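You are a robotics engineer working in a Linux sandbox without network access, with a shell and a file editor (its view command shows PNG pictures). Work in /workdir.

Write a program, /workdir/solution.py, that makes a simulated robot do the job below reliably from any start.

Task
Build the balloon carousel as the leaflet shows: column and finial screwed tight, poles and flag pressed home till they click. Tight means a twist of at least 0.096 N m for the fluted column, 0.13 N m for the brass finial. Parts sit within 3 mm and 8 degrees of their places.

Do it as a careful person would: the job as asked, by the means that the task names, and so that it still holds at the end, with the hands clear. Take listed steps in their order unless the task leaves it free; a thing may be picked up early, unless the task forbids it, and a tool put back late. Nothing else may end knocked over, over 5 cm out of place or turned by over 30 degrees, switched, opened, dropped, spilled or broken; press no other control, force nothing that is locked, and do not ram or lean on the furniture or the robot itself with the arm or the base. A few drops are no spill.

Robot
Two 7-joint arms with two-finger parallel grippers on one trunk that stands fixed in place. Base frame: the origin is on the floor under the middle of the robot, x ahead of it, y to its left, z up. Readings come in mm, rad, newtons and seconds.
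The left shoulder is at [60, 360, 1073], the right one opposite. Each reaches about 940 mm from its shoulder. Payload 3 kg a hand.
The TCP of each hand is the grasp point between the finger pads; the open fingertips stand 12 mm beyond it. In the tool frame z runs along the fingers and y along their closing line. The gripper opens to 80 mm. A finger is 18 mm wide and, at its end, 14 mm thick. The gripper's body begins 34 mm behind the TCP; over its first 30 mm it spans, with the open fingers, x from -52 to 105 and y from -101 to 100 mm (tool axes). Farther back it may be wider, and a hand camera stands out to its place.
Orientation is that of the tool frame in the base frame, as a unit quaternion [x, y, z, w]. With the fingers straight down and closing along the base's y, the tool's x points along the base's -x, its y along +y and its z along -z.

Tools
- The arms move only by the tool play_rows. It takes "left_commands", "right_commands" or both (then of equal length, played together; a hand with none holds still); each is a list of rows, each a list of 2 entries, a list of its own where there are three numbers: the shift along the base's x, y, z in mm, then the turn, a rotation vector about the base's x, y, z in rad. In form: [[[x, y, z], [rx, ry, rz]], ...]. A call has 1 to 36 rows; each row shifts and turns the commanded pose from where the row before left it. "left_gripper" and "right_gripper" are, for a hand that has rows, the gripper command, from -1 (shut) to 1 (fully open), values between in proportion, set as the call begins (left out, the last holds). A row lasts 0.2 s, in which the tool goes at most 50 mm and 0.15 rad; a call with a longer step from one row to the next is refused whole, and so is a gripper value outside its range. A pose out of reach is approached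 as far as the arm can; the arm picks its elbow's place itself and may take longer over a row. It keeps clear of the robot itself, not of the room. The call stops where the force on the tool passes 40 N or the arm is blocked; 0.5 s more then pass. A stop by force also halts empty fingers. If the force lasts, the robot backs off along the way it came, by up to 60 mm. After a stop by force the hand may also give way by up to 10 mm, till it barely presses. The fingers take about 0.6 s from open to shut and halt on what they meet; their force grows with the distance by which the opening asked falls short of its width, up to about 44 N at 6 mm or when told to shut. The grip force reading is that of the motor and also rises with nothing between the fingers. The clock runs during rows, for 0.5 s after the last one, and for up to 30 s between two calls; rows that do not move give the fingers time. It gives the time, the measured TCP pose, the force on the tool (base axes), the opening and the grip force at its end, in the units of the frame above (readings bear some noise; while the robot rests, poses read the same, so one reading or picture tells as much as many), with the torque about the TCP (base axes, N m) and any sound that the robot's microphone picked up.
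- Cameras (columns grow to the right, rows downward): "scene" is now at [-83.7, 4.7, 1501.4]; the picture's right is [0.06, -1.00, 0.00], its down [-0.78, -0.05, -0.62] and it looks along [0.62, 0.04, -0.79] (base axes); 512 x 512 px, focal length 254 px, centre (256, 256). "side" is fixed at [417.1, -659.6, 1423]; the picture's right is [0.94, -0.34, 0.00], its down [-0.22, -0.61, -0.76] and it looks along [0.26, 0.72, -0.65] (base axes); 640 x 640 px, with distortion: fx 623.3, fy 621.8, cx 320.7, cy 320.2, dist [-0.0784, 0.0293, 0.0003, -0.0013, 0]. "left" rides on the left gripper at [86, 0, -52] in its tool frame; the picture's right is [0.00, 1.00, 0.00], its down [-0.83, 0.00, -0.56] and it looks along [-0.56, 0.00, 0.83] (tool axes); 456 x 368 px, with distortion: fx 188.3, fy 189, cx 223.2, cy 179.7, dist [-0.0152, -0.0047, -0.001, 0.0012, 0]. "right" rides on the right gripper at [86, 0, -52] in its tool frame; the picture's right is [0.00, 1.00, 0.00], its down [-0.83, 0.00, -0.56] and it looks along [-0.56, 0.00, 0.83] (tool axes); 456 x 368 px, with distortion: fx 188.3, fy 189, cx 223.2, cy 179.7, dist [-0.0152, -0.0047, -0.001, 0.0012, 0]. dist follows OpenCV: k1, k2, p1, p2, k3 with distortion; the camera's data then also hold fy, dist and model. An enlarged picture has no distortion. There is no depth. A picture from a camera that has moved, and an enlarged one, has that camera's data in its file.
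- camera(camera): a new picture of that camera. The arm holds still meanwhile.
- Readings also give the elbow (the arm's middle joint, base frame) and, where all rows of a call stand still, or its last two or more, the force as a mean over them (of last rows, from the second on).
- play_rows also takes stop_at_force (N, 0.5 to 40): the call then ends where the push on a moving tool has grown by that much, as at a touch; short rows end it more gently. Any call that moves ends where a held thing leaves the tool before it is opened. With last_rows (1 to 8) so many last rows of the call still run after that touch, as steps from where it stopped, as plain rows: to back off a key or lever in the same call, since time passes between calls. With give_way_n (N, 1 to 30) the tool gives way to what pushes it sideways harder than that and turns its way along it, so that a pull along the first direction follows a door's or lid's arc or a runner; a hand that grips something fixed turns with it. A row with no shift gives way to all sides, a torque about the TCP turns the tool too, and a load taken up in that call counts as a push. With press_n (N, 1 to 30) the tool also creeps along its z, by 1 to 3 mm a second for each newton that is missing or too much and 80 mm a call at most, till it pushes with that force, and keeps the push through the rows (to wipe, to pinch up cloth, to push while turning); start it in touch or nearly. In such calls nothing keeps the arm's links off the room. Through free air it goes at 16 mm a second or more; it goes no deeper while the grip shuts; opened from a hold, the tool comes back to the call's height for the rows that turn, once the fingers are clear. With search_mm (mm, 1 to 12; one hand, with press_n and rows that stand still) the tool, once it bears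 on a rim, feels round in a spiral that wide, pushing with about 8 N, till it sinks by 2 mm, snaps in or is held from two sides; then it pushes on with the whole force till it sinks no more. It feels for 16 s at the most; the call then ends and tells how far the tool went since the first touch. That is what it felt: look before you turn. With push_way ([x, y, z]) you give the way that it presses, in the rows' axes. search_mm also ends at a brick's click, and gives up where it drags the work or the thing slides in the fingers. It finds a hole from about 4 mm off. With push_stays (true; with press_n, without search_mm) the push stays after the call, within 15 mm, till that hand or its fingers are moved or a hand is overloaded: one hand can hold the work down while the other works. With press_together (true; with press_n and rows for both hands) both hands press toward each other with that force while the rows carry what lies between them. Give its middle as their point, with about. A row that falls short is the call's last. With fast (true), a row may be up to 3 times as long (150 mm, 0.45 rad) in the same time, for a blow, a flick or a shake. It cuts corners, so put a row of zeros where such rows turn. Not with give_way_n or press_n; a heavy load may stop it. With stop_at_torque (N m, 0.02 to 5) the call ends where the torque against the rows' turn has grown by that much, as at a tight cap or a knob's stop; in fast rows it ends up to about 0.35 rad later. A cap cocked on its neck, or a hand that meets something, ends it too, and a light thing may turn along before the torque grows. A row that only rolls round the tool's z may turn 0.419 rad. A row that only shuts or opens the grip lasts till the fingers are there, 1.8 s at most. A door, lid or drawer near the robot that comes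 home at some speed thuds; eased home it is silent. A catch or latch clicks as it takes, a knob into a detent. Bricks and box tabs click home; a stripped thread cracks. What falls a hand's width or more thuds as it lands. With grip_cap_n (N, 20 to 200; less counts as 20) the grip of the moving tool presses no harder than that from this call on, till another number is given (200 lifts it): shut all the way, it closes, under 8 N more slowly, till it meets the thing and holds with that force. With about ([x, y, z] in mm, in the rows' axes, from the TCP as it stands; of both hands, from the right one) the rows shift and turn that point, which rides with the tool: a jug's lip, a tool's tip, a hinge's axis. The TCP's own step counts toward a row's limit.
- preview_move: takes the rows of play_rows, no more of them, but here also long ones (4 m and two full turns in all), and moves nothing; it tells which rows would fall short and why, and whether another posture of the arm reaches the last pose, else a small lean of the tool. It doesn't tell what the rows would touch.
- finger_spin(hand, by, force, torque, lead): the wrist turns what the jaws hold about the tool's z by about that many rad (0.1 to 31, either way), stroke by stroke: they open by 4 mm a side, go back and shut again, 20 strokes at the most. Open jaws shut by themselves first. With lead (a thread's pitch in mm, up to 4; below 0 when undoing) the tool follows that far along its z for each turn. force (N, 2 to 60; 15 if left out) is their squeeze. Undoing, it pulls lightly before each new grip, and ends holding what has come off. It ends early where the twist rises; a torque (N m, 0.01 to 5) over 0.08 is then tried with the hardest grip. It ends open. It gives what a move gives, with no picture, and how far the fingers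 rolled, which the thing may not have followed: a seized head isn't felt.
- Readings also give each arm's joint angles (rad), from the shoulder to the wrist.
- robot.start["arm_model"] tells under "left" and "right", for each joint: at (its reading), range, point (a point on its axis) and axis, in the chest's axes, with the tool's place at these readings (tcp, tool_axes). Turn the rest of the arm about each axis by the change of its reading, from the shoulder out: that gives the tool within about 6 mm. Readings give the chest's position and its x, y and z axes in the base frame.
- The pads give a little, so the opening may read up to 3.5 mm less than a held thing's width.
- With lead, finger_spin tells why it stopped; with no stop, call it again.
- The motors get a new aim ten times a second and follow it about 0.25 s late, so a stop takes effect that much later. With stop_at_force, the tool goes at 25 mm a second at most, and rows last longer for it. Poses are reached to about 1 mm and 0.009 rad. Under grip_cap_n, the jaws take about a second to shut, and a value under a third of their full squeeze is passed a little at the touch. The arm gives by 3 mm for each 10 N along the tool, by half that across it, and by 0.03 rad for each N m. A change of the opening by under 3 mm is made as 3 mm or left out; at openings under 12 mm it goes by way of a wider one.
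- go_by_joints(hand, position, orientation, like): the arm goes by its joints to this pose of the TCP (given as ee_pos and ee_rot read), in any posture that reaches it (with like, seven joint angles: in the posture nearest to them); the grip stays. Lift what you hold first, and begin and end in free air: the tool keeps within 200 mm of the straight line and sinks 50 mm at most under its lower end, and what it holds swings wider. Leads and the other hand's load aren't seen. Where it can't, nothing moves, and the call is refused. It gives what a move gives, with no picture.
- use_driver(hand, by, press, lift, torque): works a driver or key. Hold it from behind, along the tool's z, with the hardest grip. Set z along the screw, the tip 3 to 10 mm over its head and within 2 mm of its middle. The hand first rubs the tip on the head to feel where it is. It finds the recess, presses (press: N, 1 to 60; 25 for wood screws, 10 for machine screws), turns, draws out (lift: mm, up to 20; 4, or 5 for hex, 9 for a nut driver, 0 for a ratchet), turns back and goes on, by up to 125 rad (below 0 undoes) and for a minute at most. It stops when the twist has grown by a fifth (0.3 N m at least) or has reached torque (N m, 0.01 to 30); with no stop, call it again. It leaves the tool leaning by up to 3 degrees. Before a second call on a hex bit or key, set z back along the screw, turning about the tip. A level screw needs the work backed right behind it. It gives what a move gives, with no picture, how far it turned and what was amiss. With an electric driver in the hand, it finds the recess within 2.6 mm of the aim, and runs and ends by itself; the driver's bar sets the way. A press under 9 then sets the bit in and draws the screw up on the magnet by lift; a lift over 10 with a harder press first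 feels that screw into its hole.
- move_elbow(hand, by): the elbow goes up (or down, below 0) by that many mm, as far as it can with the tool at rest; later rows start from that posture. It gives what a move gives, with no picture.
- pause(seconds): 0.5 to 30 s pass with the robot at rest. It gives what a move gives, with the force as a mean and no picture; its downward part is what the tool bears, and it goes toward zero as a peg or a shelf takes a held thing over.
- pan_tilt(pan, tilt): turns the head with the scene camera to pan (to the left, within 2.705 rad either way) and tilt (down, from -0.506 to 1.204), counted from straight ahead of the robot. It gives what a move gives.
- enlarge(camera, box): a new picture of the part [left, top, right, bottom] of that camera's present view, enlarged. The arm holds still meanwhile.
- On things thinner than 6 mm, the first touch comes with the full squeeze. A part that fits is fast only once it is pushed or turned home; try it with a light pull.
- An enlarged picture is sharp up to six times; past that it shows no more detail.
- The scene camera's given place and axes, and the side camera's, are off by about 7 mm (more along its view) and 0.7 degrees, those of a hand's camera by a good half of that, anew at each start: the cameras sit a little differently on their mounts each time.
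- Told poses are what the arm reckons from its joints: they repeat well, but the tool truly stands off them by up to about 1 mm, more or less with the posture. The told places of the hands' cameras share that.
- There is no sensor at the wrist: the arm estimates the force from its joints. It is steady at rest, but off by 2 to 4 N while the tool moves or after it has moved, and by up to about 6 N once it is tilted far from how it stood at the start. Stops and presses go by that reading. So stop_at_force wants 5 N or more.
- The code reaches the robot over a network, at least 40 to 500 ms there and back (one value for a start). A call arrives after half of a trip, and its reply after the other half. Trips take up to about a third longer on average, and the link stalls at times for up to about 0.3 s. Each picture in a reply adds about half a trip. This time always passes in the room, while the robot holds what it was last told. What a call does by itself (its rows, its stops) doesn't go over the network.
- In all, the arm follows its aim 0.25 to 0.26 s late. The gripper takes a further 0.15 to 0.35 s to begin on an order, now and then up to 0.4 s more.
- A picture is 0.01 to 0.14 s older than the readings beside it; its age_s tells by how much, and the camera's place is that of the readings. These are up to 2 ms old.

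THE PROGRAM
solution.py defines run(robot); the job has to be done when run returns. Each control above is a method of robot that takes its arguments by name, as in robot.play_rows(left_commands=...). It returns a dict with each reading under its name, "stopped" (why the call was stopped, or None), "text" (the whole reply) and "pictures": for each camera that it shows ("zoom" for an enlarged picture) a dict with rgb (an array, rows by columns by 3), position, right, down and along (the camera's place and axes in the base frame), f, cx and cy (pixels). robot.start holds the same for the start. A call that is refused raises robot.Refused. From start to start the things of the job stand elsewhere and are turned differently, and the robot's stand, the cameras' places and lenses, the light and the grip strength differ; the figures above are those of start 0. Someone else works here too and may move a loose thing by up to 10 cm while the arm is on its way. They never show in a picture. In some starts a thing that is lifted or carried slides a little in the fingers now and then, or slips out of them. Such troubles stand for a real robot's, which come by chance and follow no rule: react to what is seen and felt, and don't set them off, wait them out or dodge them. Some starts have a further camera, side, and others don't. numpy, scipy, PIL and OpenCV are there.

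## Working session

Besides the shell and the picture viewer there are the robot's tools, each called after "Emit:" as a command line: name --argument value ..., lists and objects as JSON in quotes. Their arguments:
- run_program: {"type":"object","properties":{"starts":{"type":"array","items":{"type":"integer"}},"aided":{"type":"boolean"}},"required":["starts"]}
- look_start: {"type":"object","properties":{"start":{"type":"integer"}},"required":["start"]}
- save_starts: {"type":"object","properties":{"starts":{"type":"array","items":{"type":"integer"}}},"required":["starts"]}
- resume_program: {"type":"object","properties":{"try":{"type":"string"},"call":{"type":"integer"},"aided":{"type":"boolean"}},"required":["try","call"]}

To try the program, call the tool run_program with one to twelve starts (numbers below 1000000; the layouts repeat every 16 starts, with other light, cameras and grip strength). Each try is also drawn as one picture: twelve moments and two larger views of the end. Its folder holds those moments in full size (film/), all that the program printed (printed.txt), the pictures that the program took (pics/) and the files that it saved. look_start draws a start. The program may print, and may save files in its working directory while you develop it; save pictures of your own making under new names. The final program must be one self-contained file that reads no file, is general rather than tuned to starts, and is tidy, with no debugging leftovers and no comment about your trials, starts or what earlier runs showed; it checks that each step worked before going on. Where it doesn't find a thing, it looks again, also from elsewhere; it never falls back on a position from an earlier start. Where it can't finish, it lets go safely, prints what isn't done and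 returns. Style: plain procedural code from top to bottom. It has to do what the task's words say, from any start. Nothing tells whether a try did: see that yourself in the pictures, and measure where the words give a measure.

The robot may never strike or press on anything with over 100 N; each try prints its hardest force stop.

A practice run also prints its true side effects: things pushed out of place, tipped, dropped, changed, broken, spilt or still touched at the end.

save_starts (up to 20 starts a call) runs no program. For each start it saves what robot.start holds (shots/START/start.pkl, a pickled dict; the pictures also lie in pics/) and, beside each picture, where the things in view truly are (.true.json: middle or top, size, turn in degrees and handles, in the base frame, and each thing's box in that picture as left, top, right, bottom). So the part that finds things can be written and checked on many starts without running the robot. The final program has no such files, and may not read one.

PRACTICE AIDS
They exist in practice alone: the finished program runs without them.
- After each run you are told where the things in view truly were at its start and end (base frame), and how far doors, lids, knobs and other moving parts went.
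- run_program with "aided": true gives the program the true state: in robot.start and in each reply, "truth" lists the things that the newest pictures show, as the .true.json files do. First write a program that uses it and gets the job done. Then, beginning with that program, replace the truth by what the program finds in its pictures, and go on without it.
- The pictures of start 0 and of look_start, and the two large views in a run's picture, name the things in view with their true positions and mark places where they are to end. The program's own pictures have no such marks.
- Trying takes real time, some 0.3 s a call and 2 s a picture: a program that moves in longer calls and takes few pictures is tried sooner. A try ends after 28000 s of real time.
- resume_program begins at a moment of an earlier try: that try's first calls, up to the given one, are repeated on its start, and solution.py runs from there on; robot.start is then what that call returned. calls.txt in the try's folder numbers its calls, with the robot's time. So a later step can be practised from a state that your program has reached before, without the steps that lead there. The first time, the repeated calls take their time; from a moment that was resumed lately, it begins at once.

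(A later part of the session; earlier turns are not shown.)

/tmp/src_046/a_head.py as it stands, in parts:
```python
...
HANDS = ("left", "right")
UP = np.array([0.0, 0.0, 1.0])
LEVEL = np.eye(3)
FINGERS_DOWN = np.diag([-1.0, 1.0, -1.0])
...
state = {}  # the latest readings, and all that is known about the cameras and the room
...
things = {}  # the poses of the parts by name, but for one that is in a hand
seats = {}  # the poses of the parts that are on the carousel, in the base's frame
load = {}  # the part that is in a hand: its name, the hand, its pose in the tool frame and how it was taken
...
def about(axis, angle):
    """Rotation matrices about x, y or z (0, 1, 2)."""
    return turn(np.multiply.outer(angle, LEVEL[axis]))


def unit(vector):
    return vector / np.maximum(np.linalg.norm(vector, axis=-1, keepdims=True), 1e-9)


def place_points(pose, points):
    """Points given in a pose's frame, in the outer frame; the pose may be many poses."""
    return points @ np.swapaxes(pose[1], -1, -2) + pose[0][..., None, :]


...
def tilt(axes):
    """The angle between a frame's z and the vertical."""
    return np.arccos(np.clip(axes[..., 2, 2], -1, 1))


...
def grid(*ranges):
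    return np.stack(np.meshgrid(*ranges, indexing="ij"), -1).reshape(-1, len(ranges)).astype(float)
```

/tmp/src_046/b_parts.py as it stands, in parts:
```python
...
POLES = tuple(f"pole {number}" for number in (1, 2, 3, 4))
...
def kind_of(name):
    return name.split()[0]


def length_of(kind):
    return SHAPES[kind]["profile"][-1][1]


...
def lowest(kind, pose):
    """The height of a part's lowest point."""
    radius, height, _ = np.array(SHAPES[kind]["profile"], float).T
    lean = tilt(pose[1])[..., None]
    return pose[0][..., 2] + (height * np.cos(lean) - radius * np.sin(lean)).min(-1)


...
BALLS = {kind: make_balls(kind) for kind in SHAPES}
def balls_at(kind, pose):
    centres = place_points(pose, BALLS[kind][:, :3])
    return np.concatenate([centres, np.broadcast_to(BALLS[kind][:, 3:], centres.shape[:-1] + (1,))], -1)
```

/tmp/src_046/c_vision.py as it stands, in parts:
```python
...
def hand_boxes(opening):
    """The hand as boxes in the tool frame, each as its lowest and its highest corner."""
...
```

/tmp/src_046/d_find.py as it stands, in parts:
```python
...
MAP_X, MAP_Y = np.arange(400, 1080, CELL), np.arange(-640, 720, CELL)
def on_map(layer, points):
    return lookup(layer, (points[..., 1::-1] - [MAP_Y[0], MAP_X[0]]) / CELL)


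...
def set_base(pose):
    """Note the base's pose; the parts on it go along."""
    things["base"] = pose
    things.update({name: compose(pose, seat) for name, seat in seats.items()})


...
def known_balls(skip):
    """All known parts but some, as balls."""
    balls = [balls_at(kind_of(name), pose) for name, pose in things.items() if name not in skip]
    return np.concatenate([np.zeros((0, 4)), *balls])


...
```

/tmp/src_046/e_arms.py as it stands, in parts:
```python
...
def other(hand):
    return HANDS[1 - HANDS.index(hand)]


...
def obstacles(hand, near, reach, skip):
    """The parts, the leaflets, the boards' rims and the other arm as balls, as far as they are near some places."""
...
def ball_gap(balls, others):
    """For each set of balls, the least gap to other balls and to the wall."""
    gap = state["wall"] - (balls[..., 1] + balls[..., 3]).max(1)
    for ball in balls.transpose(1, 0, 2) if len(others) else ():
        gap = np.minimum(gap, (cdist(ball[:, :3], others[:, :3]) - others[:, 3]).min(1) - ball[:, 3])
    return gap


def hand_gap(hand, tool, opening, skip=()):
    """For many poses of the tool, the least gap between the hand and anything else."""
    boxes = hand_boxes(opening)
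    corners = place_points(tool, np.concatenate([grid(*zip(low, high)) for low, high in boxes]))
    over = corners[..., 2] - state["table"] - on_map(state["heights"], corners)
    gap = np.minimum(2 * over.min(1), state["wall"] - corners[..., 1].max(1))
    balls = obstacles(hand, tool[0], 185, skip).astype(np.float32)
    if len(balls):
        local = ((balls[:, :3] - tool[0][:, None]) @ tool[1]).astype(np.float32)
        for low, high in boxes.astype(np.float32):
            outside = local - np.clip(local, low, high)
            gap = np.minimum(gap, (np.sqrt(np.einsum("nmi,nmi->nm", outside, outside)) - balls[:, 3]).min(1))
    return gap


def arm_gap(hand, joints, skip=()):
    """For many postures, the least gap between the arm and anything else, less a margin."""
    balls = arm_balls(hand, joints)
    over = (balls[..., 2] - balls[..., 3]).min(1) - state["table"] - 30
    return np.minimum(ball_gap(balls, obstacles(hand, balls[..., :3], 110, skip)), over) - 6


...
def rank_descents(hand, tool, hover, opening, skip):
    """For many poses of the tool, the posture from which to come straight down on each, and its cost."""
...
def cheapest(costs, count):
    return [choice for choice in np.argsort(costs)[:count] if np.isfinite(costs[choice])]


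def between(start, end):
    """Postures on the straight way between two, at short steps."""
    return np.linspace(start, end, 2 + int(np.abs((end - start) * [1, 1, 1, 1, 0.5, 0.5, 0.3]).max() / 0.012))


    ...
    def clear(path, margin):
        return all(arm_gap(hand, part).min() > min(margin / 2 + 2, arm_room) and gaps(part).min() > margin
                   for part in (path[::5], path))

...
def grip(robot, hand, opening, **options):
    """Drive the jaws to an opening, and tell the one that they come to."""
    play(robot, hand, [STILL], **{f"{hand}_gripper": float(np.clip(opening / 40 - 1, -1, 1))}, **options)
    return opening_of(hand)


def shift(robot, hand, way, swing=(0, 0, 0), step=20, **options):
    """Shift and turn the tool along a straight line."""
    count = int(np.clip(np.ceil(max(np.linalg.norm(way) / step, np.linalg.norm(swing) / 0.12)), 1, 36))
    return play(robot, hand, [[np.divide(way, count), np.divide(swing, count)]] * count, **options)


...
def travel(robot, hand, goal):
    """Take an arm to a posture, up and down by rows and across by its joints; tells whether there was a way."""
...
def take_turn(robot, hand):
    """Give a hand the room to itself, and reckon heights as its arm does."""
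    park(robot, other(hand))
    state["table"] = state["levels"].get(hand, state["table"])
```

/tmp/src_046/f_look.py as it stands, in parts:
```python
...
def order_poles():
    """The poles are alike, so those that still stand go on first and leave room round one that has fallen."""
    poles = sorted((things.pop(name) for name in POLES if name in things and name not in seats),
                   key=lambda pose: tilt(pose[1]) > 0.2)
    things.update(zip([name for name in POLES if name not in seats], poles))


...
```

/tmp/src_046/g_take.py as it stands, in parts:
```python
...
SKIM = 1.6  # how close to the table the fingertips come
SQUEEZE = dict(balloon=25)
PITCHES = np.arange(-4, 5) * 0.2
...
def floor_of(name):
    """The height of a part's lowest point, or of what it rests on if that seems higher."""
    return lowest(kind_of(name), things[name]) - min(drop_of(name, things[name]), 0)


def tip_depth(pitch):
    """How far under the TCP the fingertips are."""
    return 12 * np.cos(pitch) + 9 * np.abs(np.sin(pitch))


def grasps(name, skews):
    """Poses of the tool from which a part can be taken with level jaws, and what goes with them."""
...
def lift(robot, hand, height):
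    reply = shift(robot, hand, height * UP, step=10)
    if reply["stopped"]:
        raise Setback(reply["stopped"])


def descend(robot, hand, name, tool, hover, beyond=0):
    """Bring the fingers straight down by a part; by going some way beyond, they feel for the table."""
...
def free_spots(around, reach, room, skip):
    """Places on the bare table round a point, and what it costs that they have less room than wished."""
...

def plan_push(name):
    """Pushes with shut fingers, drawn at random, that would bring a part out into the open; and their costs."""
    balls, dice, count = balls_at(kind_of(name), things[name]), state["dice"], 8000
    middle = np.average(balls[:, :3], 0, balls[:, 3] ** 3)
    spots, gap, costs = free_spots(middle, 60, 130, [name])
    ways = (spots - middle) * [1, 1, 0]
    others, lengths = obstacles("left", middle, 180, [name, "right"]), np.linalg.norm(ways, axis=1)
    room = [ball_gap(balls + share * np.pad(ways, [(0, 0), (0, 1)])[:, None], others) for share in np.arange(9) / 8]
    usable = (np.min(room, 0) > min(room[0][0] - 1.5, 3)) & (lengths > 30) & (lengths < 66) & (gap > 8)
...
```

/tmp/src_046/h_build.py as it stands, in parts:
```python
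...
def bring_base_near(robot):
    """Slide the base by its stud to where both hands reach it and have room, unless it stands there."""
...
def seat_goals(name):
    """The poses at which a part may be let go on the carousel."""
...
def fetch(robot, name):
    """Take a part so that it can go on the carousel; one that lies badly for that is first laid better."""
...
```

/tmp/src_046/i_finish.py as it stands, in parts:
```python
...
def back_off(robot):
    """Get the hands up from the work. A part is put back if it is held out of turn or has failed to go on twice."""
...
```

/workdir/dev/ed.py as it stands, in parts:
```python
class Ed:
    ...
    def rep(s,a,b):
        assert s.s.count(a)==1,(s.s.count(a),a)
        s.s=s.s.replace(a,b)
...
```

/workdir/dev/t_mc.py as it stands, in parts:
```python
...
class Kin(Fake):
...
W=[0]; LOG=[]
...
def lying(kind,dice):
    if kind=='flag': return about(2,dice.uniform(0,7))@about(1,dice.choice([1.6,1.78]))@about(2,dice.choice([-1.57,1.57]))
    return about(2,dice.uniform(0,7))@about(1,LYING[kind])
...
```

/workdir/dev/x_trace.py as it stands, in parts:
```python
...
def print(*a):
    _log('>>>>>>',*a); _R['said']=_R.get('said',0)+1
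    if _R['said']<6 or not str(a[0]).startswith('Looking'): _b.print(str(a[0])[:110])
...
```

View /tmp/v.png

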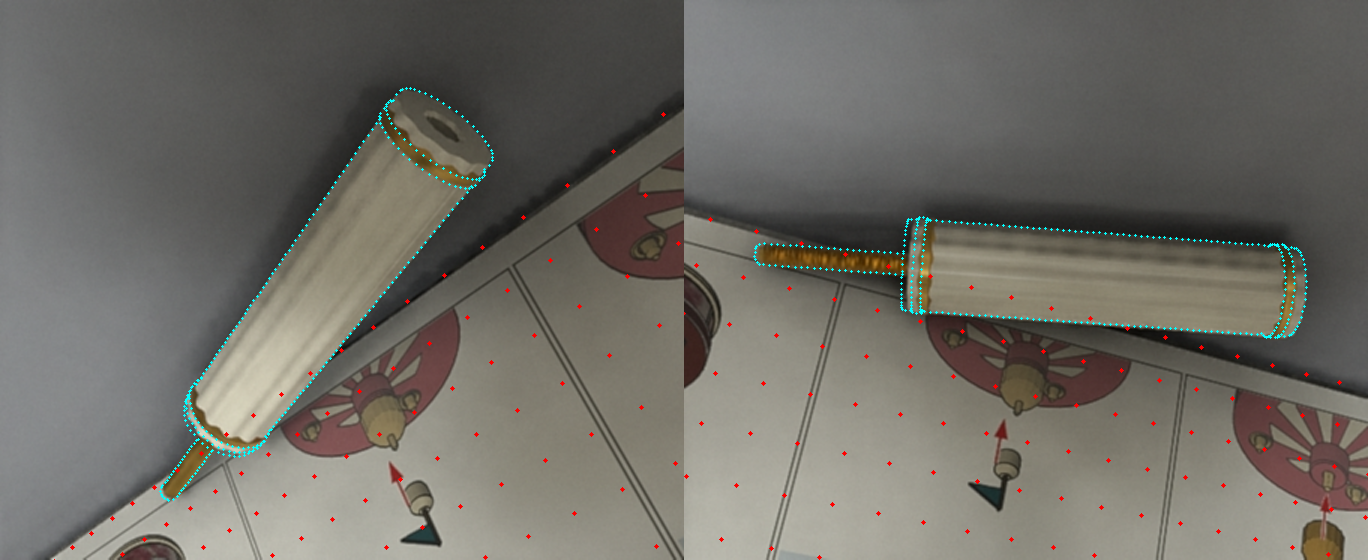

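```bash
cd /workdir; cat dev/t_mc.py; ls dev; grep -h "left the tool" -B6 runs/0{27,28,32,46}_*/trace.txt | grep -E "pick_up|left the tool" | cut -c1-150 | grep -v ">>>>"
```

```text
import os
for k in ('OMP_NUM_THREADS','OPENBLAS_NUM_THREADS','MKL_NUM_THREADS'): os.environ[k]='1'
exec(open('/workdir/dev/fake.py').read())
cv2.setNumThreads(1)
import traceback
RUNS=sorted(r for r in os.listdir('/workdir/runs') if r[:3] in('027','028'))
class Kin(Fake):
    Refused=KeyError
    def set(s,h,q):
        r=Fake.set(s,h,q); r['stopped']=None; r['text']=''; return r
    def play_rows(s,**k):
        h='left' if 'left_commands' in k else 'right'; rows=np.array(k[h+'_commands']); q=joints_of(h)[None]; p,R=tool_pose(h); s.r=dict(state['reading'])
        if rows.any():
            for i,(d,w) in enumerate(rows):
                p=p+d; R=turn(w)@R
                if i%4==3 or i==len(rows)-1:
                    q0=q; q=solve_joints(h,(p[None],R[None]),q)[0]; q[:,6]=q0[:,6]+wrap(q[:,6]-q0[:,6])
        if h+'_gripper' in k: s.r[h+'_opening']=max(40*(k[h+'_gripper']+1),W[0])
        if 'press_n' in k: state['clicked']=True
        return s.set(h,q[0])
    def pause(s,seconds): return dict(state['reading'],stopped=None)
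W=[0]; LOG=[]
def snap(*a): return None
def locate(v,n): return 0
def look_at_base(*a): return True
def look_at_tip(r,h,name): return things[name][0]+UP*length_of(kind_of(name))
def look_at_load(r): pass
def gauge(robot,hand,name):
    eye = compose(tool_pose(hand), (CAMERA_AT, CAMERA_AXES))[0]
    if unit(eye - things[name][0] - length_of(kind_of(name)) * UP)[2] > 0.95: return False
    set_seat(name,0); return True
def run_down(*a): pass
def tighten(robot,hand,name): shift(robot,hand,np.zeros(3),-0.5*UP); return 1
def take_stock(*a): pass
_descend=descend
def descend(robot,hand,name,tool,hover,beyond=0):
    W[0]=grasps(name,(0,))['width'] if opening_of(hand)>7 else 0; _descend(robot,hand,name,tool,hover,beyond)
_release=release
def release(r): W[0]=0; _release(r)
def logged(n):
    f=globals()[n]
    def g(r,name):
        at=things[name]; out=f(r,name); LOG.append(f"{n} {name} {at[0][:2].round()} z{np.degrees(np.arctan2(at[1][1,2],at[1][0,2])):.0f} t{np.degrees(tilt(at[1])):.0f} {out}"); return out
    globals()[n]=g
logged('shift_aside'); logged('push_out')
def lying(kind,dice):
    if kind=='flag': return about(2,dice.uniform(0,7))@about(1,dice.choice([1.6,1.78]))@about(2,dice.choice([-1.57,1.57]))
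    return about(2,dice.uniform(0,7))@about(1,LYING[kind])
def scatter(name,dice,lie,near=None):
    kind=kind_of(name); things.pop(name,None)
    for _ in range(2000):
        R=lying(kind,dice) if lie else about(2,dice.uniform(0,7))
        lo,hi={'balloon':(-340,80),'canopy':(150,380),'finial':(-30,440),'flag':(80,450)}.get(kind,(-300,400))
        p=np.array([dice.uniform(535,895),dice.uniform(lo,hi),0.])
        if kind=='canopy': p[0]=dice.uniform(590,800)
        if near is not None: p[:2]=near[:2]+dice.normal(0,45,2)
        if min(np.linalg.norm(p+[0,0,740]-arms[h]['point'][0]) for h in HANDS)>935 or (p[0]>865 and p[1]>300): continue
        p[2]=state['table']-lowest(kind,(p,R)); B=balls_at(kind,(p,R))
        O=np.concatenate([balls_at(kind_of(n),q) for n,q in things.items()]+[state['rims'],state['sheet']])
        if (cdist(B[:,:2],O[O[:,2]<state['table']+60][:,:2])-B[:,3:]-O[O[:,2]<state['table']+60][:,3]).min()>(2 if lie else 12) and on_map(state['heights'],B[:,:3]).max()==0 and B[:,1].max()<state['wall']-45 and B[:,0].min()>state['front']+10 and (B[:,0]<np.interp(B[:,1],MAP_Y,state['back'])).all():
            things[name]=(p,R); return
    raise RuntimeError('no room')
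def setup(seed):
    dice=np.random.default_rng(seed); run=RUNS[seed%len(RUNS)]; f=f'/tmp/mc_{run}.pkl'
    if not os.path.exists(f):
        import re as _re
        n=int(sorted(glob.glob(f'/workdir/runs/{run}/ck_*'))[0].split('ck_')[1][:4]); load_ck(run,n)
        C=[c for c in calls(run) if c['name']=='enlarge' and 'out' in c]; V=[view_at(run,c['n']) for c in C[:16]]
        b=[t for t in truths(int(run.split('start')[1])) if t['name']=='carousel base'][0]
        things['base']=(np.r_[b['centre'][:2],state['table']],things['base'][1]); map_table(V)
        state['heights']=np.where(MAP_Y>-380,state['boards'],state['heights']); state['lens']=None
        pickle.dump((dict(state),dict(arms),dict(things)),open(f+str(seed),'wb')); os.rename(f+str(seed),f)
    for a,b in zip((state,arms,things,seats,load),(*pickle.load(open(f,'rb')),{},{})): a.clear(); a.update(b)
    state['reading']=dict(state['reading'],stopped=None); state['dice']=np.random.default_rng(0)
    for n in LOW_PARTS: things.pop(n)
    for n in ('canopy',*BALLOONS,'finial','flag'): scatter(n,dice,n=='flag')
    return dice,run
def one(seed,drop=False):
    LOG.clear(); W[0]=0; t0=time.process_time(); dice,run=setup(seed); r=Kin(state['reading']); r.say=False
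    start=dict(things); drops=set(dice.choice(STEPS[:-3]+STEPS[-2:],3,replace=False)) if drop else set()
    todo,failures=list(STEPS),0
    while todo and failures<4:
        try:
            if failures: back_off(r)
            if not seats and not load: bring_base_near(r); clear_the_way(r)
            while todo:
                state['step']=n=todo[0]
                if n in drops: drops.remove(n); scatter(n,dice,True,things[n][0]+dice.random()*(things['base'][0]-things[n][0])); LOG.append('drop '+n); order_poles()
                fit_part(r,n); todo.pop(0); failures=0; state['doubt']=0.
        except Setback as ex:
            LOG.append('!! '+str(ex)); failures+=1; state['doubt']+=.7
        except Exception:
            LOG.append(traceback.format_exc()); break
    if todo: pickle.dump((0,todo[0],dict(state),dict(arms),dict(things),dict(seats),dict(load)),open(f'/tmp/mcfail_{seed}.pkl','wb'))
    return seed,run,todo[:1],start['base'][0][:2].round(),things['base'][0][:2].round(),round(time.process_time()-t0),list(LOG)
if __name__=='__main__' and len(sys.argv)>2:
    from multiprocessing import Pool
    def job(s):
        try: return one(s,len(sys.argv)>3)
        except Exception as ex: return s,'ERR',traceback.format_exc(),0,0,0,[]
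    with Pool(os.cpu_count()) as p:
        for o in p.imap_unordered(job,range(int(sys.argv[1]),int(sys.argv[2]))):
            print('FAIL' if o[2] else 'ok',*o[:-1],'|',' ; '.join(o[-1][:14]),flush=True)
build.py
cal1.py
calls.py
data.py
ed.py
fake.py
kin0.py
lg.sh
lib0.py
lint.py
mont.py
shape_init.py
t_boards.py
t_bundle.py
t_cal.py
t_close.py
t_crop.py
t_find.py
t_head.py
t_map.py
t_mc.py
t_over.py
t_plan.py
t_room.py
t_shape.py
t_shapefit.py
t_survey.py
vt.py
x_cal.py
x_close.py
x_go.py
x_probe.py
x_push.py
x_resume.py
x_trace.py
   361  206  pick_up pole 4 {..}  -> True right w 5.3 slant 0 <[  0.    0.  110.2] h-178 t180.0>
            *** 207 play_rows ['stopped in row 5 (right hand): the held thing left the tool; the commanded pose is now the']
   409  235  pick_up balloon red {..}  -> True right w 29.8 slant 0 <[ 0.  0. 35.] h-34 t180.0>
            *** 236 play_rows ['stopped in row 5 (right hand): the held thing left the tool; the commanded pose is now the']
   487  318  pick_up balloon blue {..}  -> True right w 28.5 slant 0 <[ 0.  -0.  34.8] h126 t180.0>
            *** 321 go_by_joints ['heard: thud', 'stopped (right hand): the held thing left the tool; the commanded pose is now the measured', 'postur
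   588  333  pick_up balloon green {..}  -> True right w 29.8 slant 0 <[ 0.   0.  35.1] h139 t180.0>
            *** 334 play_rows ['stopped in row 5 (right hand): the held thing left the tool; the commanded pose is now the']
   597  359  pick_up canopy {..}  -> True left w 23.1 slant 0 <[ 0.  -0.  39.5] h-79 t180.0>
            *** 361 go_by_joints ['stopped (left hand): the held thing left the tool; the commanded pose is now the measured ', 'posture off by [-0.3 
   540  311  pick_up balloon red {..}  -> True right w 29.7 slant 34 <[-20.2  -0.   29.3] h130 t145.7>
            *** 312 play_rows ['stopped in row 5 (right hand): the held thing left the tool; the commanded pose is now the']
   633  350  pick_up balloon green {..}  -> False {}
   654  360   pick_up balloon green {..} arr(8,)  -> True right w 27.8 slant 98 <[-35.1   0.1  -3.5] h-180 t81.7>
            *** 361 play_rows ['stopped in row 5 (right hand): the held thing left the tool; the commanded pose is now the']
   520  292  pick_up balloon yellow {..}  -> True right w 27.8 slant 0 <[ 0.  -0.  35.5] h-112 t180.0>
            *** 295 go_by_joints ['heard: thud', 'stopped (right hand): the held thing left the tool; the commanded pose is now the measured', 'postur
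   549  301  pick_up balloon yellow {..}  -> True right w 29.1 slant 0 <[ 0.  -0.  34.6] h14 t180.0>
            *** 302 play_rows ['stopped in row 5 (right hand): the held thing left the tool; the commanded pose is now the']
   134   79  pick_up column {..}  -> True left w 5.0 slant 0 <[  0.    0.  115.4] h173 t180.0>
            *** 81 go_by_joints ['stopped (left hand): the held thing left the tool; the commanded pose is now the measured ']
   579  384  pick_up canopy {..}  -> True left w 23.4 slant 0 <[ 0. -0. 40.] h44 t180.0>
            *** 385 play_rows ['stopped in row 4 (left hand): the held thing left the tool; the commanded pose is now the ']
   791  448  pick_up finial {..}  -> True left w 23.7 slant 0 <[ 0.  0. 14.] h18 t180.0>
            *** 449 play_rows ['stopped in row 5 (left hand): the held thing left the tool; the commanded pose is now the ']
            *** 561 play_rows ['stopped in row 2 (left hand): the held thing left the tool; the commanded pose is now the ']
```

```bash
cd /workdir; cat > /tmp/k3.py <<'EOF'
exec(open('/workdir/dev/fake.py').read())
import os
for run in sorted(os.listdir('/workdir/runs')):
    if not os.path.exists(f'/workdir/runs/{run}/trace.txt') or int(run[:3])<15: continue
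    T=open(f'/workdir/runs/{run}/trace.txt').read()
    for m in re.finditer(r'\*\*\* (\d+) (\w+) .*left the tool',T):
        n=int(m.group(1)); cks=sorted(glob.glob(f'/workdir/runs/{run}/ck_*.pkl')); num=[int(c.split('ck_')[1][:4]) for c in cks]
        sb=[k for k,c in zip(num,cks) if k>=n and 'setback' in c]
        if not sb: continue
        try:
            _,_,st,_,th,se,lo=pickle.load(open([c for k,c in zip(num,cks) if k==sb[0] and 'setback' in c][0],'rb'))
            nxt=[c for k,c in zip(num,cks) if k>sb[0]][0]
            _,_,st2,_,th2,se2,lo2=pickle.load(open(nxt,'rb'))
        except Exception as e: print(run,e); continue
        if not lo: print(run,n,'no load'); continue
        name=lo['name']; o=lo['origin']; k=kind_of(name)
        cands=[q for q in th2 if kind_of(q)==k and q not in se2 and (k=='pole' or q==name)]
        if not cands: print(run,n,name,'not found'); continue
        mid=lambda p:p[0]+p[1][:,2]*length_of(k)/2
        q=max(cands,key=lambda q:tilt(th2[q][1])); p=th2[q]
        print(run,n,m.group(2),name,'from',mid(o)[:2].round(),'moved',(mid(p)-mid(o)).round(),'dist %.0f'%np.linalg.norm((mid(p)-mid(o))[:2]),'tilt %.0f'%np.degrees(tilt(p[1])))
EOF
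python3 /tmp/k3.py
```

```text
027_start64 207 play_rows pole 4 from [ 844. -178.] moved [0. 0. 0.] dist 0 tilt 0
028_start71 236 play_rows balloon red from [ 568. -268.] moved [ 1. -0. -1.] dist 1 tilt 0
028_start73 321 go_by_joints balloon blue from [ 800. -113.] moved [ 36. 273. -12.] dist 275 tilt 78
028_start75 334 play_rows balloon green from [ 755. -128.] moved [ 2. -0. -3.] dist 2 tilt 0
028_start83 361 go_by_joints canopy from [635. 350.] moved [ 11. -19.   0.] dist 22 tilt 0
030_start75 257 go_by_joints flag from [768. 125.] moved [-109.  106.    0.] dist 152 tilt 90
031_start75 284 play_rows flag from [699. 394.] moved [ -9. -10.  12.] dist 14 tilt 12
032_start81 312 play_rows balloon red from [864. -85.] moved [-2.  1.  0.] dist 2 tilt 0
032_start85 361 play_rows balloon green from [ 854. -219.] moved [-2.  1. -0.] dist 2 tilt 73
032_start86 295 go_by_joints balloon yellow from [ 709. -121.] moved [-78. -13. -14.] dist 80 tilt 75
044_start86 476 play_rows canopy from [696. 329.] moved [ 1. -2.  0.] dist 3 tilt 0
044_start86 478 no load
046_start102 302 play_rows balloon yellow from [ 712. -122.] moved [-2. -0. -0.] dist 2 tilt 0
046_start89 81 go_by_joints column from [798. 220.] moved [  80. -131.  -70.] dist 154 tilt 89
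046_start92 385 play_rows canopy from [638. 370.] moved [1. 1. 1.] dist 2 tilt 0
046_start93 449 play_rows finial from [567. 262.] moved [-2.  7. -1.] dist 7 tilt 0
```

```bash
cd /workdir; cat > dev/t_roll.py <<'EOF'
import sys
argv=sys.argv; sys.argv=argv[:1]
exec(open('/workdir/dev/t_mc.py').read())
CKS=[f for f in sorted(glob.glob('/workdir/runs/032*/ck_*.pkl')+glob.glob('/workdir/runs/046*/ck_*.pkl')) if not any(w in f for w in ('_put','setback','_end','canopy','start89'))]
def roll(name,dice):
    kind=kind_of(name); origin=things.pop(name)[0]
    O=np.concatenate([known_balls([]),state['rims'],state['sheet']]); O=O[O[:,2]<state['table']+60]
    def free(p,R,m):
        B=balls_at(kind,(p,R))
        return ((cdist(B[:,:3],O[:,:3])-B[:,3:]-O[:,3]).min()>m and on_map(state['heights'],B[:,:3]).max()==0 and (B[:,1]+B[:,3]).max()<state['wall']-4
                and np.linalg.norm((B[:,:2]-things['base'][0][:2]),axis=1).min()>60)
    for _ in range(999):
        R=lying(kind,dice); p=origin+dice.random()**2*0.6*(things['base'][0]-origin)+dice.normal(0,35,3)
        p-=R[:,2]*length_of(kind)/2; p[2]=0; p[2]=state['table']-lowest(kind,(p,R))
        if not free(p,R,1): continue
        way=unit(np.cross(R[:,2],UP))*dice.choice([-1,1])
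        for _ in range(int(dice.exponential(25 if kind=='flag' else 70)/2)):
            if not free(p+2*way,R,0): break
            p=p+2*way
        m=p+R[:,2]*length_of(kind)/2
        if state['front']+8<m[0]<930 and m[1]>-420: things[name]=(p,R); return
    raise RuntimeError
def prepare(seed):
    dice=np.random.default_rng(seed); kind=('column','pole','balloon','finial','flag','balloon')[seed%6]
    f=dice.choice([f for f in CKS if '_'+kind in f.split('/')[-1]])
    n,name,st,ar,th,se,lo=pickle.load(open(f,'rb'))
    for a,b in ((state,st),(arms,ar),(things,th),(seats,se),(load,{})): a.clear(); a.update(b)
    state['reading']=dict(state['reading'],stopped=None); state['dice']=np.random.default_rng(0)
    if name in seats or name not in things: return None,None,None
    roll(name,dice)
    if kind=='pole':
        order_poles(); name=[p for p in POLES if p not in seats and tilt(things[p][1])>.2][0]
        for p in POLES:
            if p not in seats and p!=name:
                seats[p]=(seat_goals(p)['seats'][0],LEVEL); set_base(things['base'])
    r=Kin(state['reading']); r.say=False
    return r,name,f
def one(seed):
    LOG.clear(); W[0]=0; t0=time.process_time(); r,name,f=prepare(seed)
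    if not r: return None
    at=things[name]; mid=at[0]+at[1][:,2]*length_of(kind_of(name))/2; ok=False
    d=mid-things['base'][0]
    for failures in range(4):
        try:
            if failures: back_off(r)
            state['step']=name
            if not seats and not load: bring_base_near(r)
            if not load: fetch(r,name)
            ok=True; break
        except Setback as ex:
            LOG.append('!! '+str(ex)); state['doubt']+=.7
            if 'no way to take' in str(ex) and not any(l.endswith('True') for l in LOG): break
        except Exception:
            LOG.append(traceback.format_exc()); break
    return 'ok' if ok else 'FAIL',seed,name,f.split('/')[-2],mid[:2].round(),f'z{np.degrees(np.arctan2(at[1][1,2],at[1][0,2])):.0f}',f'base {np.linalg.norm(d[:2]):.0f}@{np.degrees(np.arctan2(d[1],d[0])):.0f} wall {state["wall"]-mid[1]:.0f} back {np.interp(mid[1],MAP_Y,state["back"])-mid[0]:.0f}',f'{time.process_time()-t0:.0f}s','|',' ; '.join(l.split()[0]+' '+l.split()[-1] for l in LOG[:10])
if __name__=='__main__' and len(argv)>1:
    from multiprocessing import Pool
    seeds=range(int(argv[1]),int(argv[2])) if argv[1]!='-' else map(int,argv[2:])
    with Pool(2) as p:
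        for o in p.imap_unordered(one,seeds):
            if o: print(*o,flush=True)
EOF
timeout 570 python3 dev/t_roll.py 0 180 > /tmp/roll0.txt; cut -d' ' -f1 /tmp/roll0.txt | sort | uniq -c; grep FAIL /tmp/roll0.txt | sort -k3,3 | cut -c1-200
```

```text
     22 FAIL
    157 ok
FAIL 107 balloon green 032_start78 [767.  58.] z89 base 107@0 wall 482 back 309 2s | shift_aside False ; push_out False ; !! green
FAIL 113 balloon green 032_start84 [729. -87.] z61 base 88@-79 wall 575 back 177 2s | shift_aside False ; push_out False ; !! green
FAIL 122 balloon blue 046_start96 [ 919. -171.] z70 base 340@-36 wall 663 back 13 1s | shift_aside False ; push_out False ; !! blue
FAIL 155 balloon red 032_start79 [701. -74.] z28 base 85@-87 wall 566 back 190 9s | shift_aside False ; shift_aside True ; shift_aside False ; push_out False ; !! red ; shift_aside False ; push_out Fa
FAIL 83 balloon blue 046_start93 [ 814. -117.] z96 base 216@-51 wall 709 back 262 2s | shift_aside False ; push_out False ; !! blue
FAIL 86 balloon green 046_start98 [891. -87.] z70 base 234@-24 wall 579 back 17 1s | shift_aside False ; push_out False ; !! green
FAIL 84 column 046_start92 [763. 219.] z154 base 192@66 wall 321 back 149 52s | shift_aside False ; shift_aside True ; shift_aside False ; shift_aside True ; shift_aside False ; shift_aside True ; shi
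FAIL 96 column 046_start96 [844.  82.] z79 base 207@15 wall 410 back 102 74s | shift_aside False ; shift_aside True ; shift_aside False ; push_out True ; shift_aside False ; push_out True ; shift_asid
FAIL 105 finial 032_start84 [647.  33.] z38 base 75@151 wall 455 back 257 2s | shift_aside False ; push_out False ; !! finial
FAIL 111 finial 032_start91 [715. 237.] z-40 base 228@65 wall 251 back 185 6s | shift_aside False ; shift_aside False ; push_out True ; shift_aside False ; shift_aside False ; push_out False ; !! fini
FAIL 117 finial 032_start79 [889. 112.] z63 base 219@29 wall 380 back 6 2s | shift_aside False ; push_out False ; !! finial
FAIL 15 finial 046_start98 [751. 405.] z-33 base 403@80 wall 87 back 325 0s | shift_aside False ; shift_aside False ; push_out False ; !! finial
FAIL 171 finial 046_start95 [739.  72.] z158 base 77@58 wall 420 back 156 19s | shift_aside False ; push_out True ; shift_aside False ; push_out False ; !! finial ; shift_aside False ; push_out False 
FAIL 27 finial 032_start76 [901. 169.] z73 base 250@30 wall 375 back 6 1s | shift_aside False ; push_out False ; !! finial
FAIL 3 finial 046_start95 [698. 107.] z95 base 100@90 wall 385 back 197 6s | !! finial ; !! finial ; !! finial ; !! finial
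FAIL 52 flag 046_start99 [880. 339.] z-130 base 343@50 wall 205 back 196 2s | shift_aside False ; push_out False ; !! flag
FAIL 121 pole 4 032_start84 [740. -69.] z-166 base 72@-68 wall 557 back 167 12s | shift_aside False ; shift_aside True ; shift_aside False ; push_out False ; !! 4 ; shift_aside False ; push_out False 
FAIL 13 pole 4 046_start97 [ 824. -138.] z-34 base 208@-41 wall 630 back 80 19s | shift_aside False ; shift_aside True ; shift_aside True ; shift_aside True ; shift_aside True ; !! 4 ; shift_aside Tru
FAIL 151 pole 4 046_start93 [725. -10.] z21 base 76@-54 wall 602 back 351 2s | shift_aside False ; push_out False ; !! 4
FAIL 163 pole 4 032_start88 [ 595. -197.] z14 base 152@-94 wall 637 back 481 11s | shift_aside False ; shift_aside True ; shift_aside False ; push_out False ; !! 4 ; shift_aside False ; push_out False
FAIL 49 pole 4 032_start76 [807. -69.] z158 base 169@-43 wall 613 back 95 13s | shift_aside False ; shift_aside True ; shift_aside False ; push_out False ; !! 4 ; shift_aside False ; push_out False ; 
FAIL 67 pole 4 046_start95 [685. -63.] z-6 base 71@-101 wall 555 back 208 14s | shift_aside False ; shift_aside True ; shift_aside False ; shift_aside True ; shift_aside False ; push_out False ; !! 4 
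```

```bash
cd /workdir; python3 - <<'EOF'
import sys; sys.path.insert(0,'/workdir/dev')
from ed import Ed
with Ed('src/e_arms.py') as e:
    e.between('def hand_gap(','def arm_gap(','''def box_gap(tool, opening, balls):
    """For many poses of the tool, the least gap between the hand and some balls."""
    local, gap = ((balls[:, :3] - tool[0][:, None]) @ tool[1]).astype(np.float32), np.full(len(tool[0]), np.inf)
    for low, high in hand_boxes(opening).astype(np.float32) if len(balls) else ():
        outside = local - np.clip(local, low, high)
        gap = np.minimum(gap, (np.sqrt(np.einsum("nmi,nmi->nm", outside, outside)) - balls[:, 3]).min(1))
    return gap


def hand_gap(hand, tool, opening, skip=()):
    """For many poses of the tool, the least gap between the hand and anything else."""
    corners = place_points(tool, np.concatenate([grid(*zip(low, high)) for low, high in hand_boxes(opening)]))
    over = corners[..., 2] - state["table"] - on_map(state["heights"], corners)
    gap = np.minimum(2 * over.min(1), state["wall"] - corners[..., 1].max(1))
    return np.minimum(gap, box_gap(tool, opening, obstacles(hand, tool[0], 185, skip)))


''')
with Ed('src/g_take.py') as e:
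    e.between('def plan_push(',None,'''def push_ways(name, end):
    """The point at which to push a whole part (end 0), its foot (-1) or its top (1); free ways for it, and costs."""
    kind = kind_of(name)
    balls, follow = balls_at(kind, things[name]), 1 + end * (2 * BALLS[kind][:, 2] / length_of(kind) - 1)
    weights = balls[:, 3] ** 3 * follow ** 8
    point, follow = np.average(balls[:, :3], 0, weights), follow / np.average(follow, 0, weights)
    spots, gap, costs = free_spots(point, 70, 130, [name])
    ways = (spots - point) * [1, 1, 0]
    moves, lengths = np.pad(ways, [(0, 0), (0, 1)])[:, None] * follow[:, None], np.linalg.norm(ways, axis=1)
    others = obstacles("left", point, 220, [name, "right"])
    room = [ball_gap(balls + share * moves, others) for share in np.arange(9) / 8]
    usable = (np.min(room, 0) > min(room[0][0] - 1.5, 3)) & (lengths > 25) & (lengths < 76) & (gap > 8)
    if end:
        usable &= np.abs(ways @ things[name][1][:, 2]) < 0.6 * lengths
    costs += np.maximum(45 - gap, 0) / 5 + np.linalg.norm(spots[:, :2] - [630, 0.6 * point[1]], axis=1) / 80
    return point, ways[usable], costs[usable]


def plan_pushes(name, point, ways, costs):
    """Poses of shut fingers, drawn at random, from which to push a part one of some ways; those ways, and costs."""
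    balls, dice, count = balls_at(kind_of(name), things[name]), state["dice"], 6000
    picks = dice.integers(len(ways), size=count)
    skew, aside, pitch = dice.uniform([-0.5, -9, -1], [0.5, 9, 1], (count, 3)).T
    ways, ahead = ways[picks], unit(ways[picks])
    yaw = np.arctan2(ahead[:, 1], ahead[:, 0]) + skew + dice.integers(4, size=count) * np.pi / 2
    axes = about(2, yaw) @ about(1, pitch) @ FINGERS_DOWN
    places = point - (length_of(kind_of(name)) + 40) * ahead + aside[:, None] * np.cross(UP, ahead) - 12 * axes[..., 2]
    places[:, 2] = floor_of(name) + SKIM + tip_depth(pitch)
    for _ in range(8):
        places += (box_gap((places, axes), 0, balls)[:, None] - PUSH_START) * ahead
    glance = box_gap((places + PUSH_START * ahead, axes), 0, balls)  # what is left of the gap where it is met aslant
    costs = costs[picks] + np.where(glance < 1.7, glance, np.inf) + 2 * np.abs(skew) + np.abs(aside) / 4 + np.abs(pitch)
    for share in np.arange(9) / 8:
        good = np.flatnonzero(np.isfinite(costs))
        if len(good):
            tool = (places[good] + share * (ways + PUSH_START * ahead)[good], axes[good])
            costs[good[hand_gap("left", tool, 0, ["right", name]) < 3]] = np.inf
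    picks = cheapest(costs, 1200)
    return (places[picks], axes[picks]), ways[picks], costs[picks]


def push(robot, name, end):
    """Push a part or one of its ends out into the open; tells whether there is a way to."""
    (point, ways, costs), hover, plans = push_ways(name, end), grasps(name, (0,))["hover"], []
    if len(ways):
        (places, axes), ways, costs = plan_pushes(name, point, ways, costs)
    strokes = ways + PUSH_START * unit(ways)
    for hand in HANDS if len(ways) else ():
        joints, start = rank_descents(hand, (places, axes), hover, 0, [other(hand)])
        total = costs + start + rank_descents(hand, (places + strokes, axes), hover, 0, [other(hand), name])[1]
        plans += [(total[choice], hand, choice, joints[choice]) for choice in cheapest(total, 3)]
    for _, hand, choice, joints in sorted(plans, key=lambda plan: plan[0]):
        take_turn(robot, hand)
        grip(robot, hand, 0)
        if travel(robot, hand, joints):
            descend(robot, hand, name, (places[choice], axes[choice]), hover, 5)
            shift(robot, hand, strokes[choice], step=5, stop_at_force=14)
            shift(robot, hand, -5 * unit(strokes[choice]))
            lift(robot, hand, hover)
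            foot, axes = things[name]
            lever = point - foot - (end < 0) * length_of(kind_of(name)) * axes[:, 2]
            swing = about(2, abs(end) * np.arctan2(np.cross(lever, ways[choice])[2], lever @ (lever + ways[choice])))
            things[name] = (point + ways[choice] + swing @ (foot - point), swing @ axes)
            return True
    return False


def push_out(robot, name):
    """Push a part that the jaws don't get round, a long one by an end if need be; tells whether there is a way to."""
    long = length_of(kind_of(name)) > 100 and tilt(things[name][1]) > 1
    return any(push(robot, name, end) for end in ((0, -1, 1) if long else (0,)))
''')
    e.rep('SQUEEZE = dict(balloon=25)','PUSH_START = 4.5  # how far from a part the fingers come down to push it\nSQUEEZE = dict(balloon=25)')
EOF
awk 'length>120' src/*.py; cat dev/ed.py; F=$(grep FAIL /tmp/roll0.txt | cut -d' ' -f2); timeout 570 python3 dev/t_roll.py - $F | sort -k3,3 | cut -c1-260
```

```text
class Ed:
    def __init__(s,p): s.p='/workdir/'+p; s.s=open(s.p).read()
    def __enter__(s): return s
    def __exit__(s,t,*a):
        if t is None: open(s.p,'w').write(s.s)
    def rep(s,a,b):
        assert s.s.count(a)==1,(s.s.count(a),a)
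        s.s=s.s.replace(a,b)
    def between(s,a,b,new):
        i=s.s.index(a); j=s.s.index(b,i) if b else len(s.s)
        s.s=s.s[:i]+new+s.s[j:]
FAIL 107 balloon green 032_start78 [767.  58.] z89 base 107@0 wall 482 back 309 12s | shift_aside False ; push_out True ; shift_aside False ; push_out False ; !! green ; shift_aside False ; push_out False ; !! green ; shift_aside False ; push_out False
FAIL 122 balloon blue 046_start96 [ 919. -171.] z70 base 340@-36 wall 663 back 13 1s | shift_aside False ; push_out False ; !! blue
FAIL 86 balloon green 046_start98 [891. -87.] z70 base 234@-24 wall 579 back 17 1s | shift_aside False ; push_out False ; !! green
ok 113 balloon green 032_start84 [729. -87.] z61 base 88@-79 wall 575 back 177 9s | shift_aside False ; push_out True ; shift_aside False ; push_out False ; !! green ; shift_aside False ; push_out True ; shift_aside True
ok 155 balloon red 032_start79 [701. -74.] z28 base 85@-87 wall 566 back 190 17s | shift_aside False ; shift_aside True ; shift_aside False ; push_out True ; shift_aside True ; shift_aside True ; !! red ; shift_aside True ; shift_aside True ; shift_aside True
ok 83 balloon blue 046_start93 [ 814. -117.] z96 base 216@-51 wall 709 back 262 10s | shift_aside False ; push_out True ; shift_aside False ; push_out True ; shift_aside True ; shift_aside True ; !! blue ; shift_aside True ; shift_aside True
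FAIL 84 column 046_start92 [763. 219.] z154 base 192@66 wall 321 back 149 59s | shift_aside False ; shift_aside True ; shift_aside False ; shift_aside True ; shift_aside False ; shift_aside True ; shift_aside False ; shift_aside True ; !! column ; shift_aside 
FAIL 96 column 046_start96 [844.  82.] z79 base 207@15 wall 410 back 102 118s | shift_aside False ; shift_aside True ; shift_aside False ; push_out True ; shift_aside False ; shift_aside True ; shift_aside False ; push_out True ; !! column ; shift_aside False
FAIL 105 finial 032_start84 [647.  33.] z38 base 75@151 wall 455 back 257 2s | shift_aside False ; push_out False ; !! finial
FAIL 117 finial 032_start79 [889. 112.] z63 base 219@29 wall 380 back 6 2s | shift_aside False ; push_out False ; !! finial
FAIL 27 finial 032_start76 [901. 169.] z73 base 250@30 wall 375 back 6 2s | shift_aside False ; push_out False ; !! finial
FAIL 3 finial 046_start95 [698. 107.] z95 base 100@90 wall 385 back 197 6s | !! finial ; !! finial ; !! finial ; !! finial
ok 111 finial 032_start91 [715. 237.] z-40 base 228@65 wall 251 back 185 3s | shift_aside False ; shift_aside False ; push_out True ; shift_aside False ; shift_aside False ; push_out True
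ok 15 finial 046_start98 [751. 405.] z-33 base 403@80 wall 87 back 325 2s | shift_aside False ; shift_aside False ; push_out True
ok 171 finial 046_start95 [739.  72.] z158 base 77@58 wall 420 back 156 8s | shift_aside False ; push_out True ; shift_aside False ; push_out True ; !! finial
FAIL 52 flag 046_start99 [880. 339.] z-130 base 343@50 wall 205 back 196 13s | shift_aside False ; push_out True ; shift_aside False ; push_out True ; shift_aside False ; push_out False ; !! flag ; shift_aside False ; push_out False ; !! flag
FAIL 121 pole 4 032_start84 [740. -69.] z-166 base 72@-68 wall 557 back 167 24s | shift_aside False ; shift_aside True ; shift_aside False ; push_out False ; !! 4 ; shift_aside False ; push_out False ; !! 4 ; shift_aside False ; push_out False
FAIL 13 pole 4 046_start97 [ 824. -138.] z-34 base 208@-41 wall 630 back 80 24s | shift_aside False ; shift_aside True ; shift_aside True ; shift_aside True ; shift_aside True ; !! 4 ; shift_aside True ; shift_aside True ; shift_aside True ; shift_aside True
ok 151 pole 4 046_start93 [725. -10.] z21 base 76@-54 wall 602 back 351 9s | shift_aside False ; push_out True ; shift_aside False ; push_out True ; shift_aside True
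ok 163 pole 4 032_start88 [ 595. -197.] z14 base 152@-94 wall 637 back 481 5s | shift_aside False ; shift_aside True ; shift_aside False ; push_out True
ok 49 pole 4 032_start76 [807. -69.] z158 base 169@-43 wall 613 back 95 8s | shift_aside False ; shift_aside True ; shift_aside False ; push_out True
ok 67 pole 4 046_start95 [685. -63.] z-6 base 71@-101 wall 555 back 208 9s | shift_aside False ; shift_aside True ; shift_aside False ; shift_aside True ; shift_aside False ; push_out True
```

```bash
cd /workdir && ls src dev && wc -l src/*.py && diff -rq src /tmp/src_046; ls runs 2>/dev/null | tail -5; ls
```

```text
dev:
build.py
cal1.py
calls.py
data.py
ed.py
fake.py
kin0.py
lg.sh
lib0.py
lint.py
mont.py
shape_init.py
t_boards.py
t_bundle.py
t_cal.py
t_close.py
t_crop.py
t_find.py
t_head.py
t_map.py
t_mc.py
t_over.py
t_plan.py
t_roll.py
t_room.py
t_shape.py
t_shapefit.py
t_survey.py
vt.py
x_cal.py
x_close.py
x_go.py
x_probe.py
x_push.py
x_resume.py
x_trace.py

src:
a_head.py
b_parts.py
c_vision.py
d_find.py
e_arms.py
f_look.py
g_take.py
h_build.py
i_finish.py
   102 src/a_head.py
   133 src/b_parts.py
   311 src/c_vision.py
   345 src/d_find.py
   330 src/e_arms.py
   177 src/f_look.py
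   395 src/g_take.py
   274 src/h_build.py
   194 src/i_finish.py
  2261 total
Files src/e_arms.py and /tmp/src_046/e_arms.py differ
Files src/g_take.py and /tmp/src_046/g_take.py differ
046_start95
046_start96
046_start97
046_start98
046_start99
dev
pics
runs
shots
solution.py
src
start0
```

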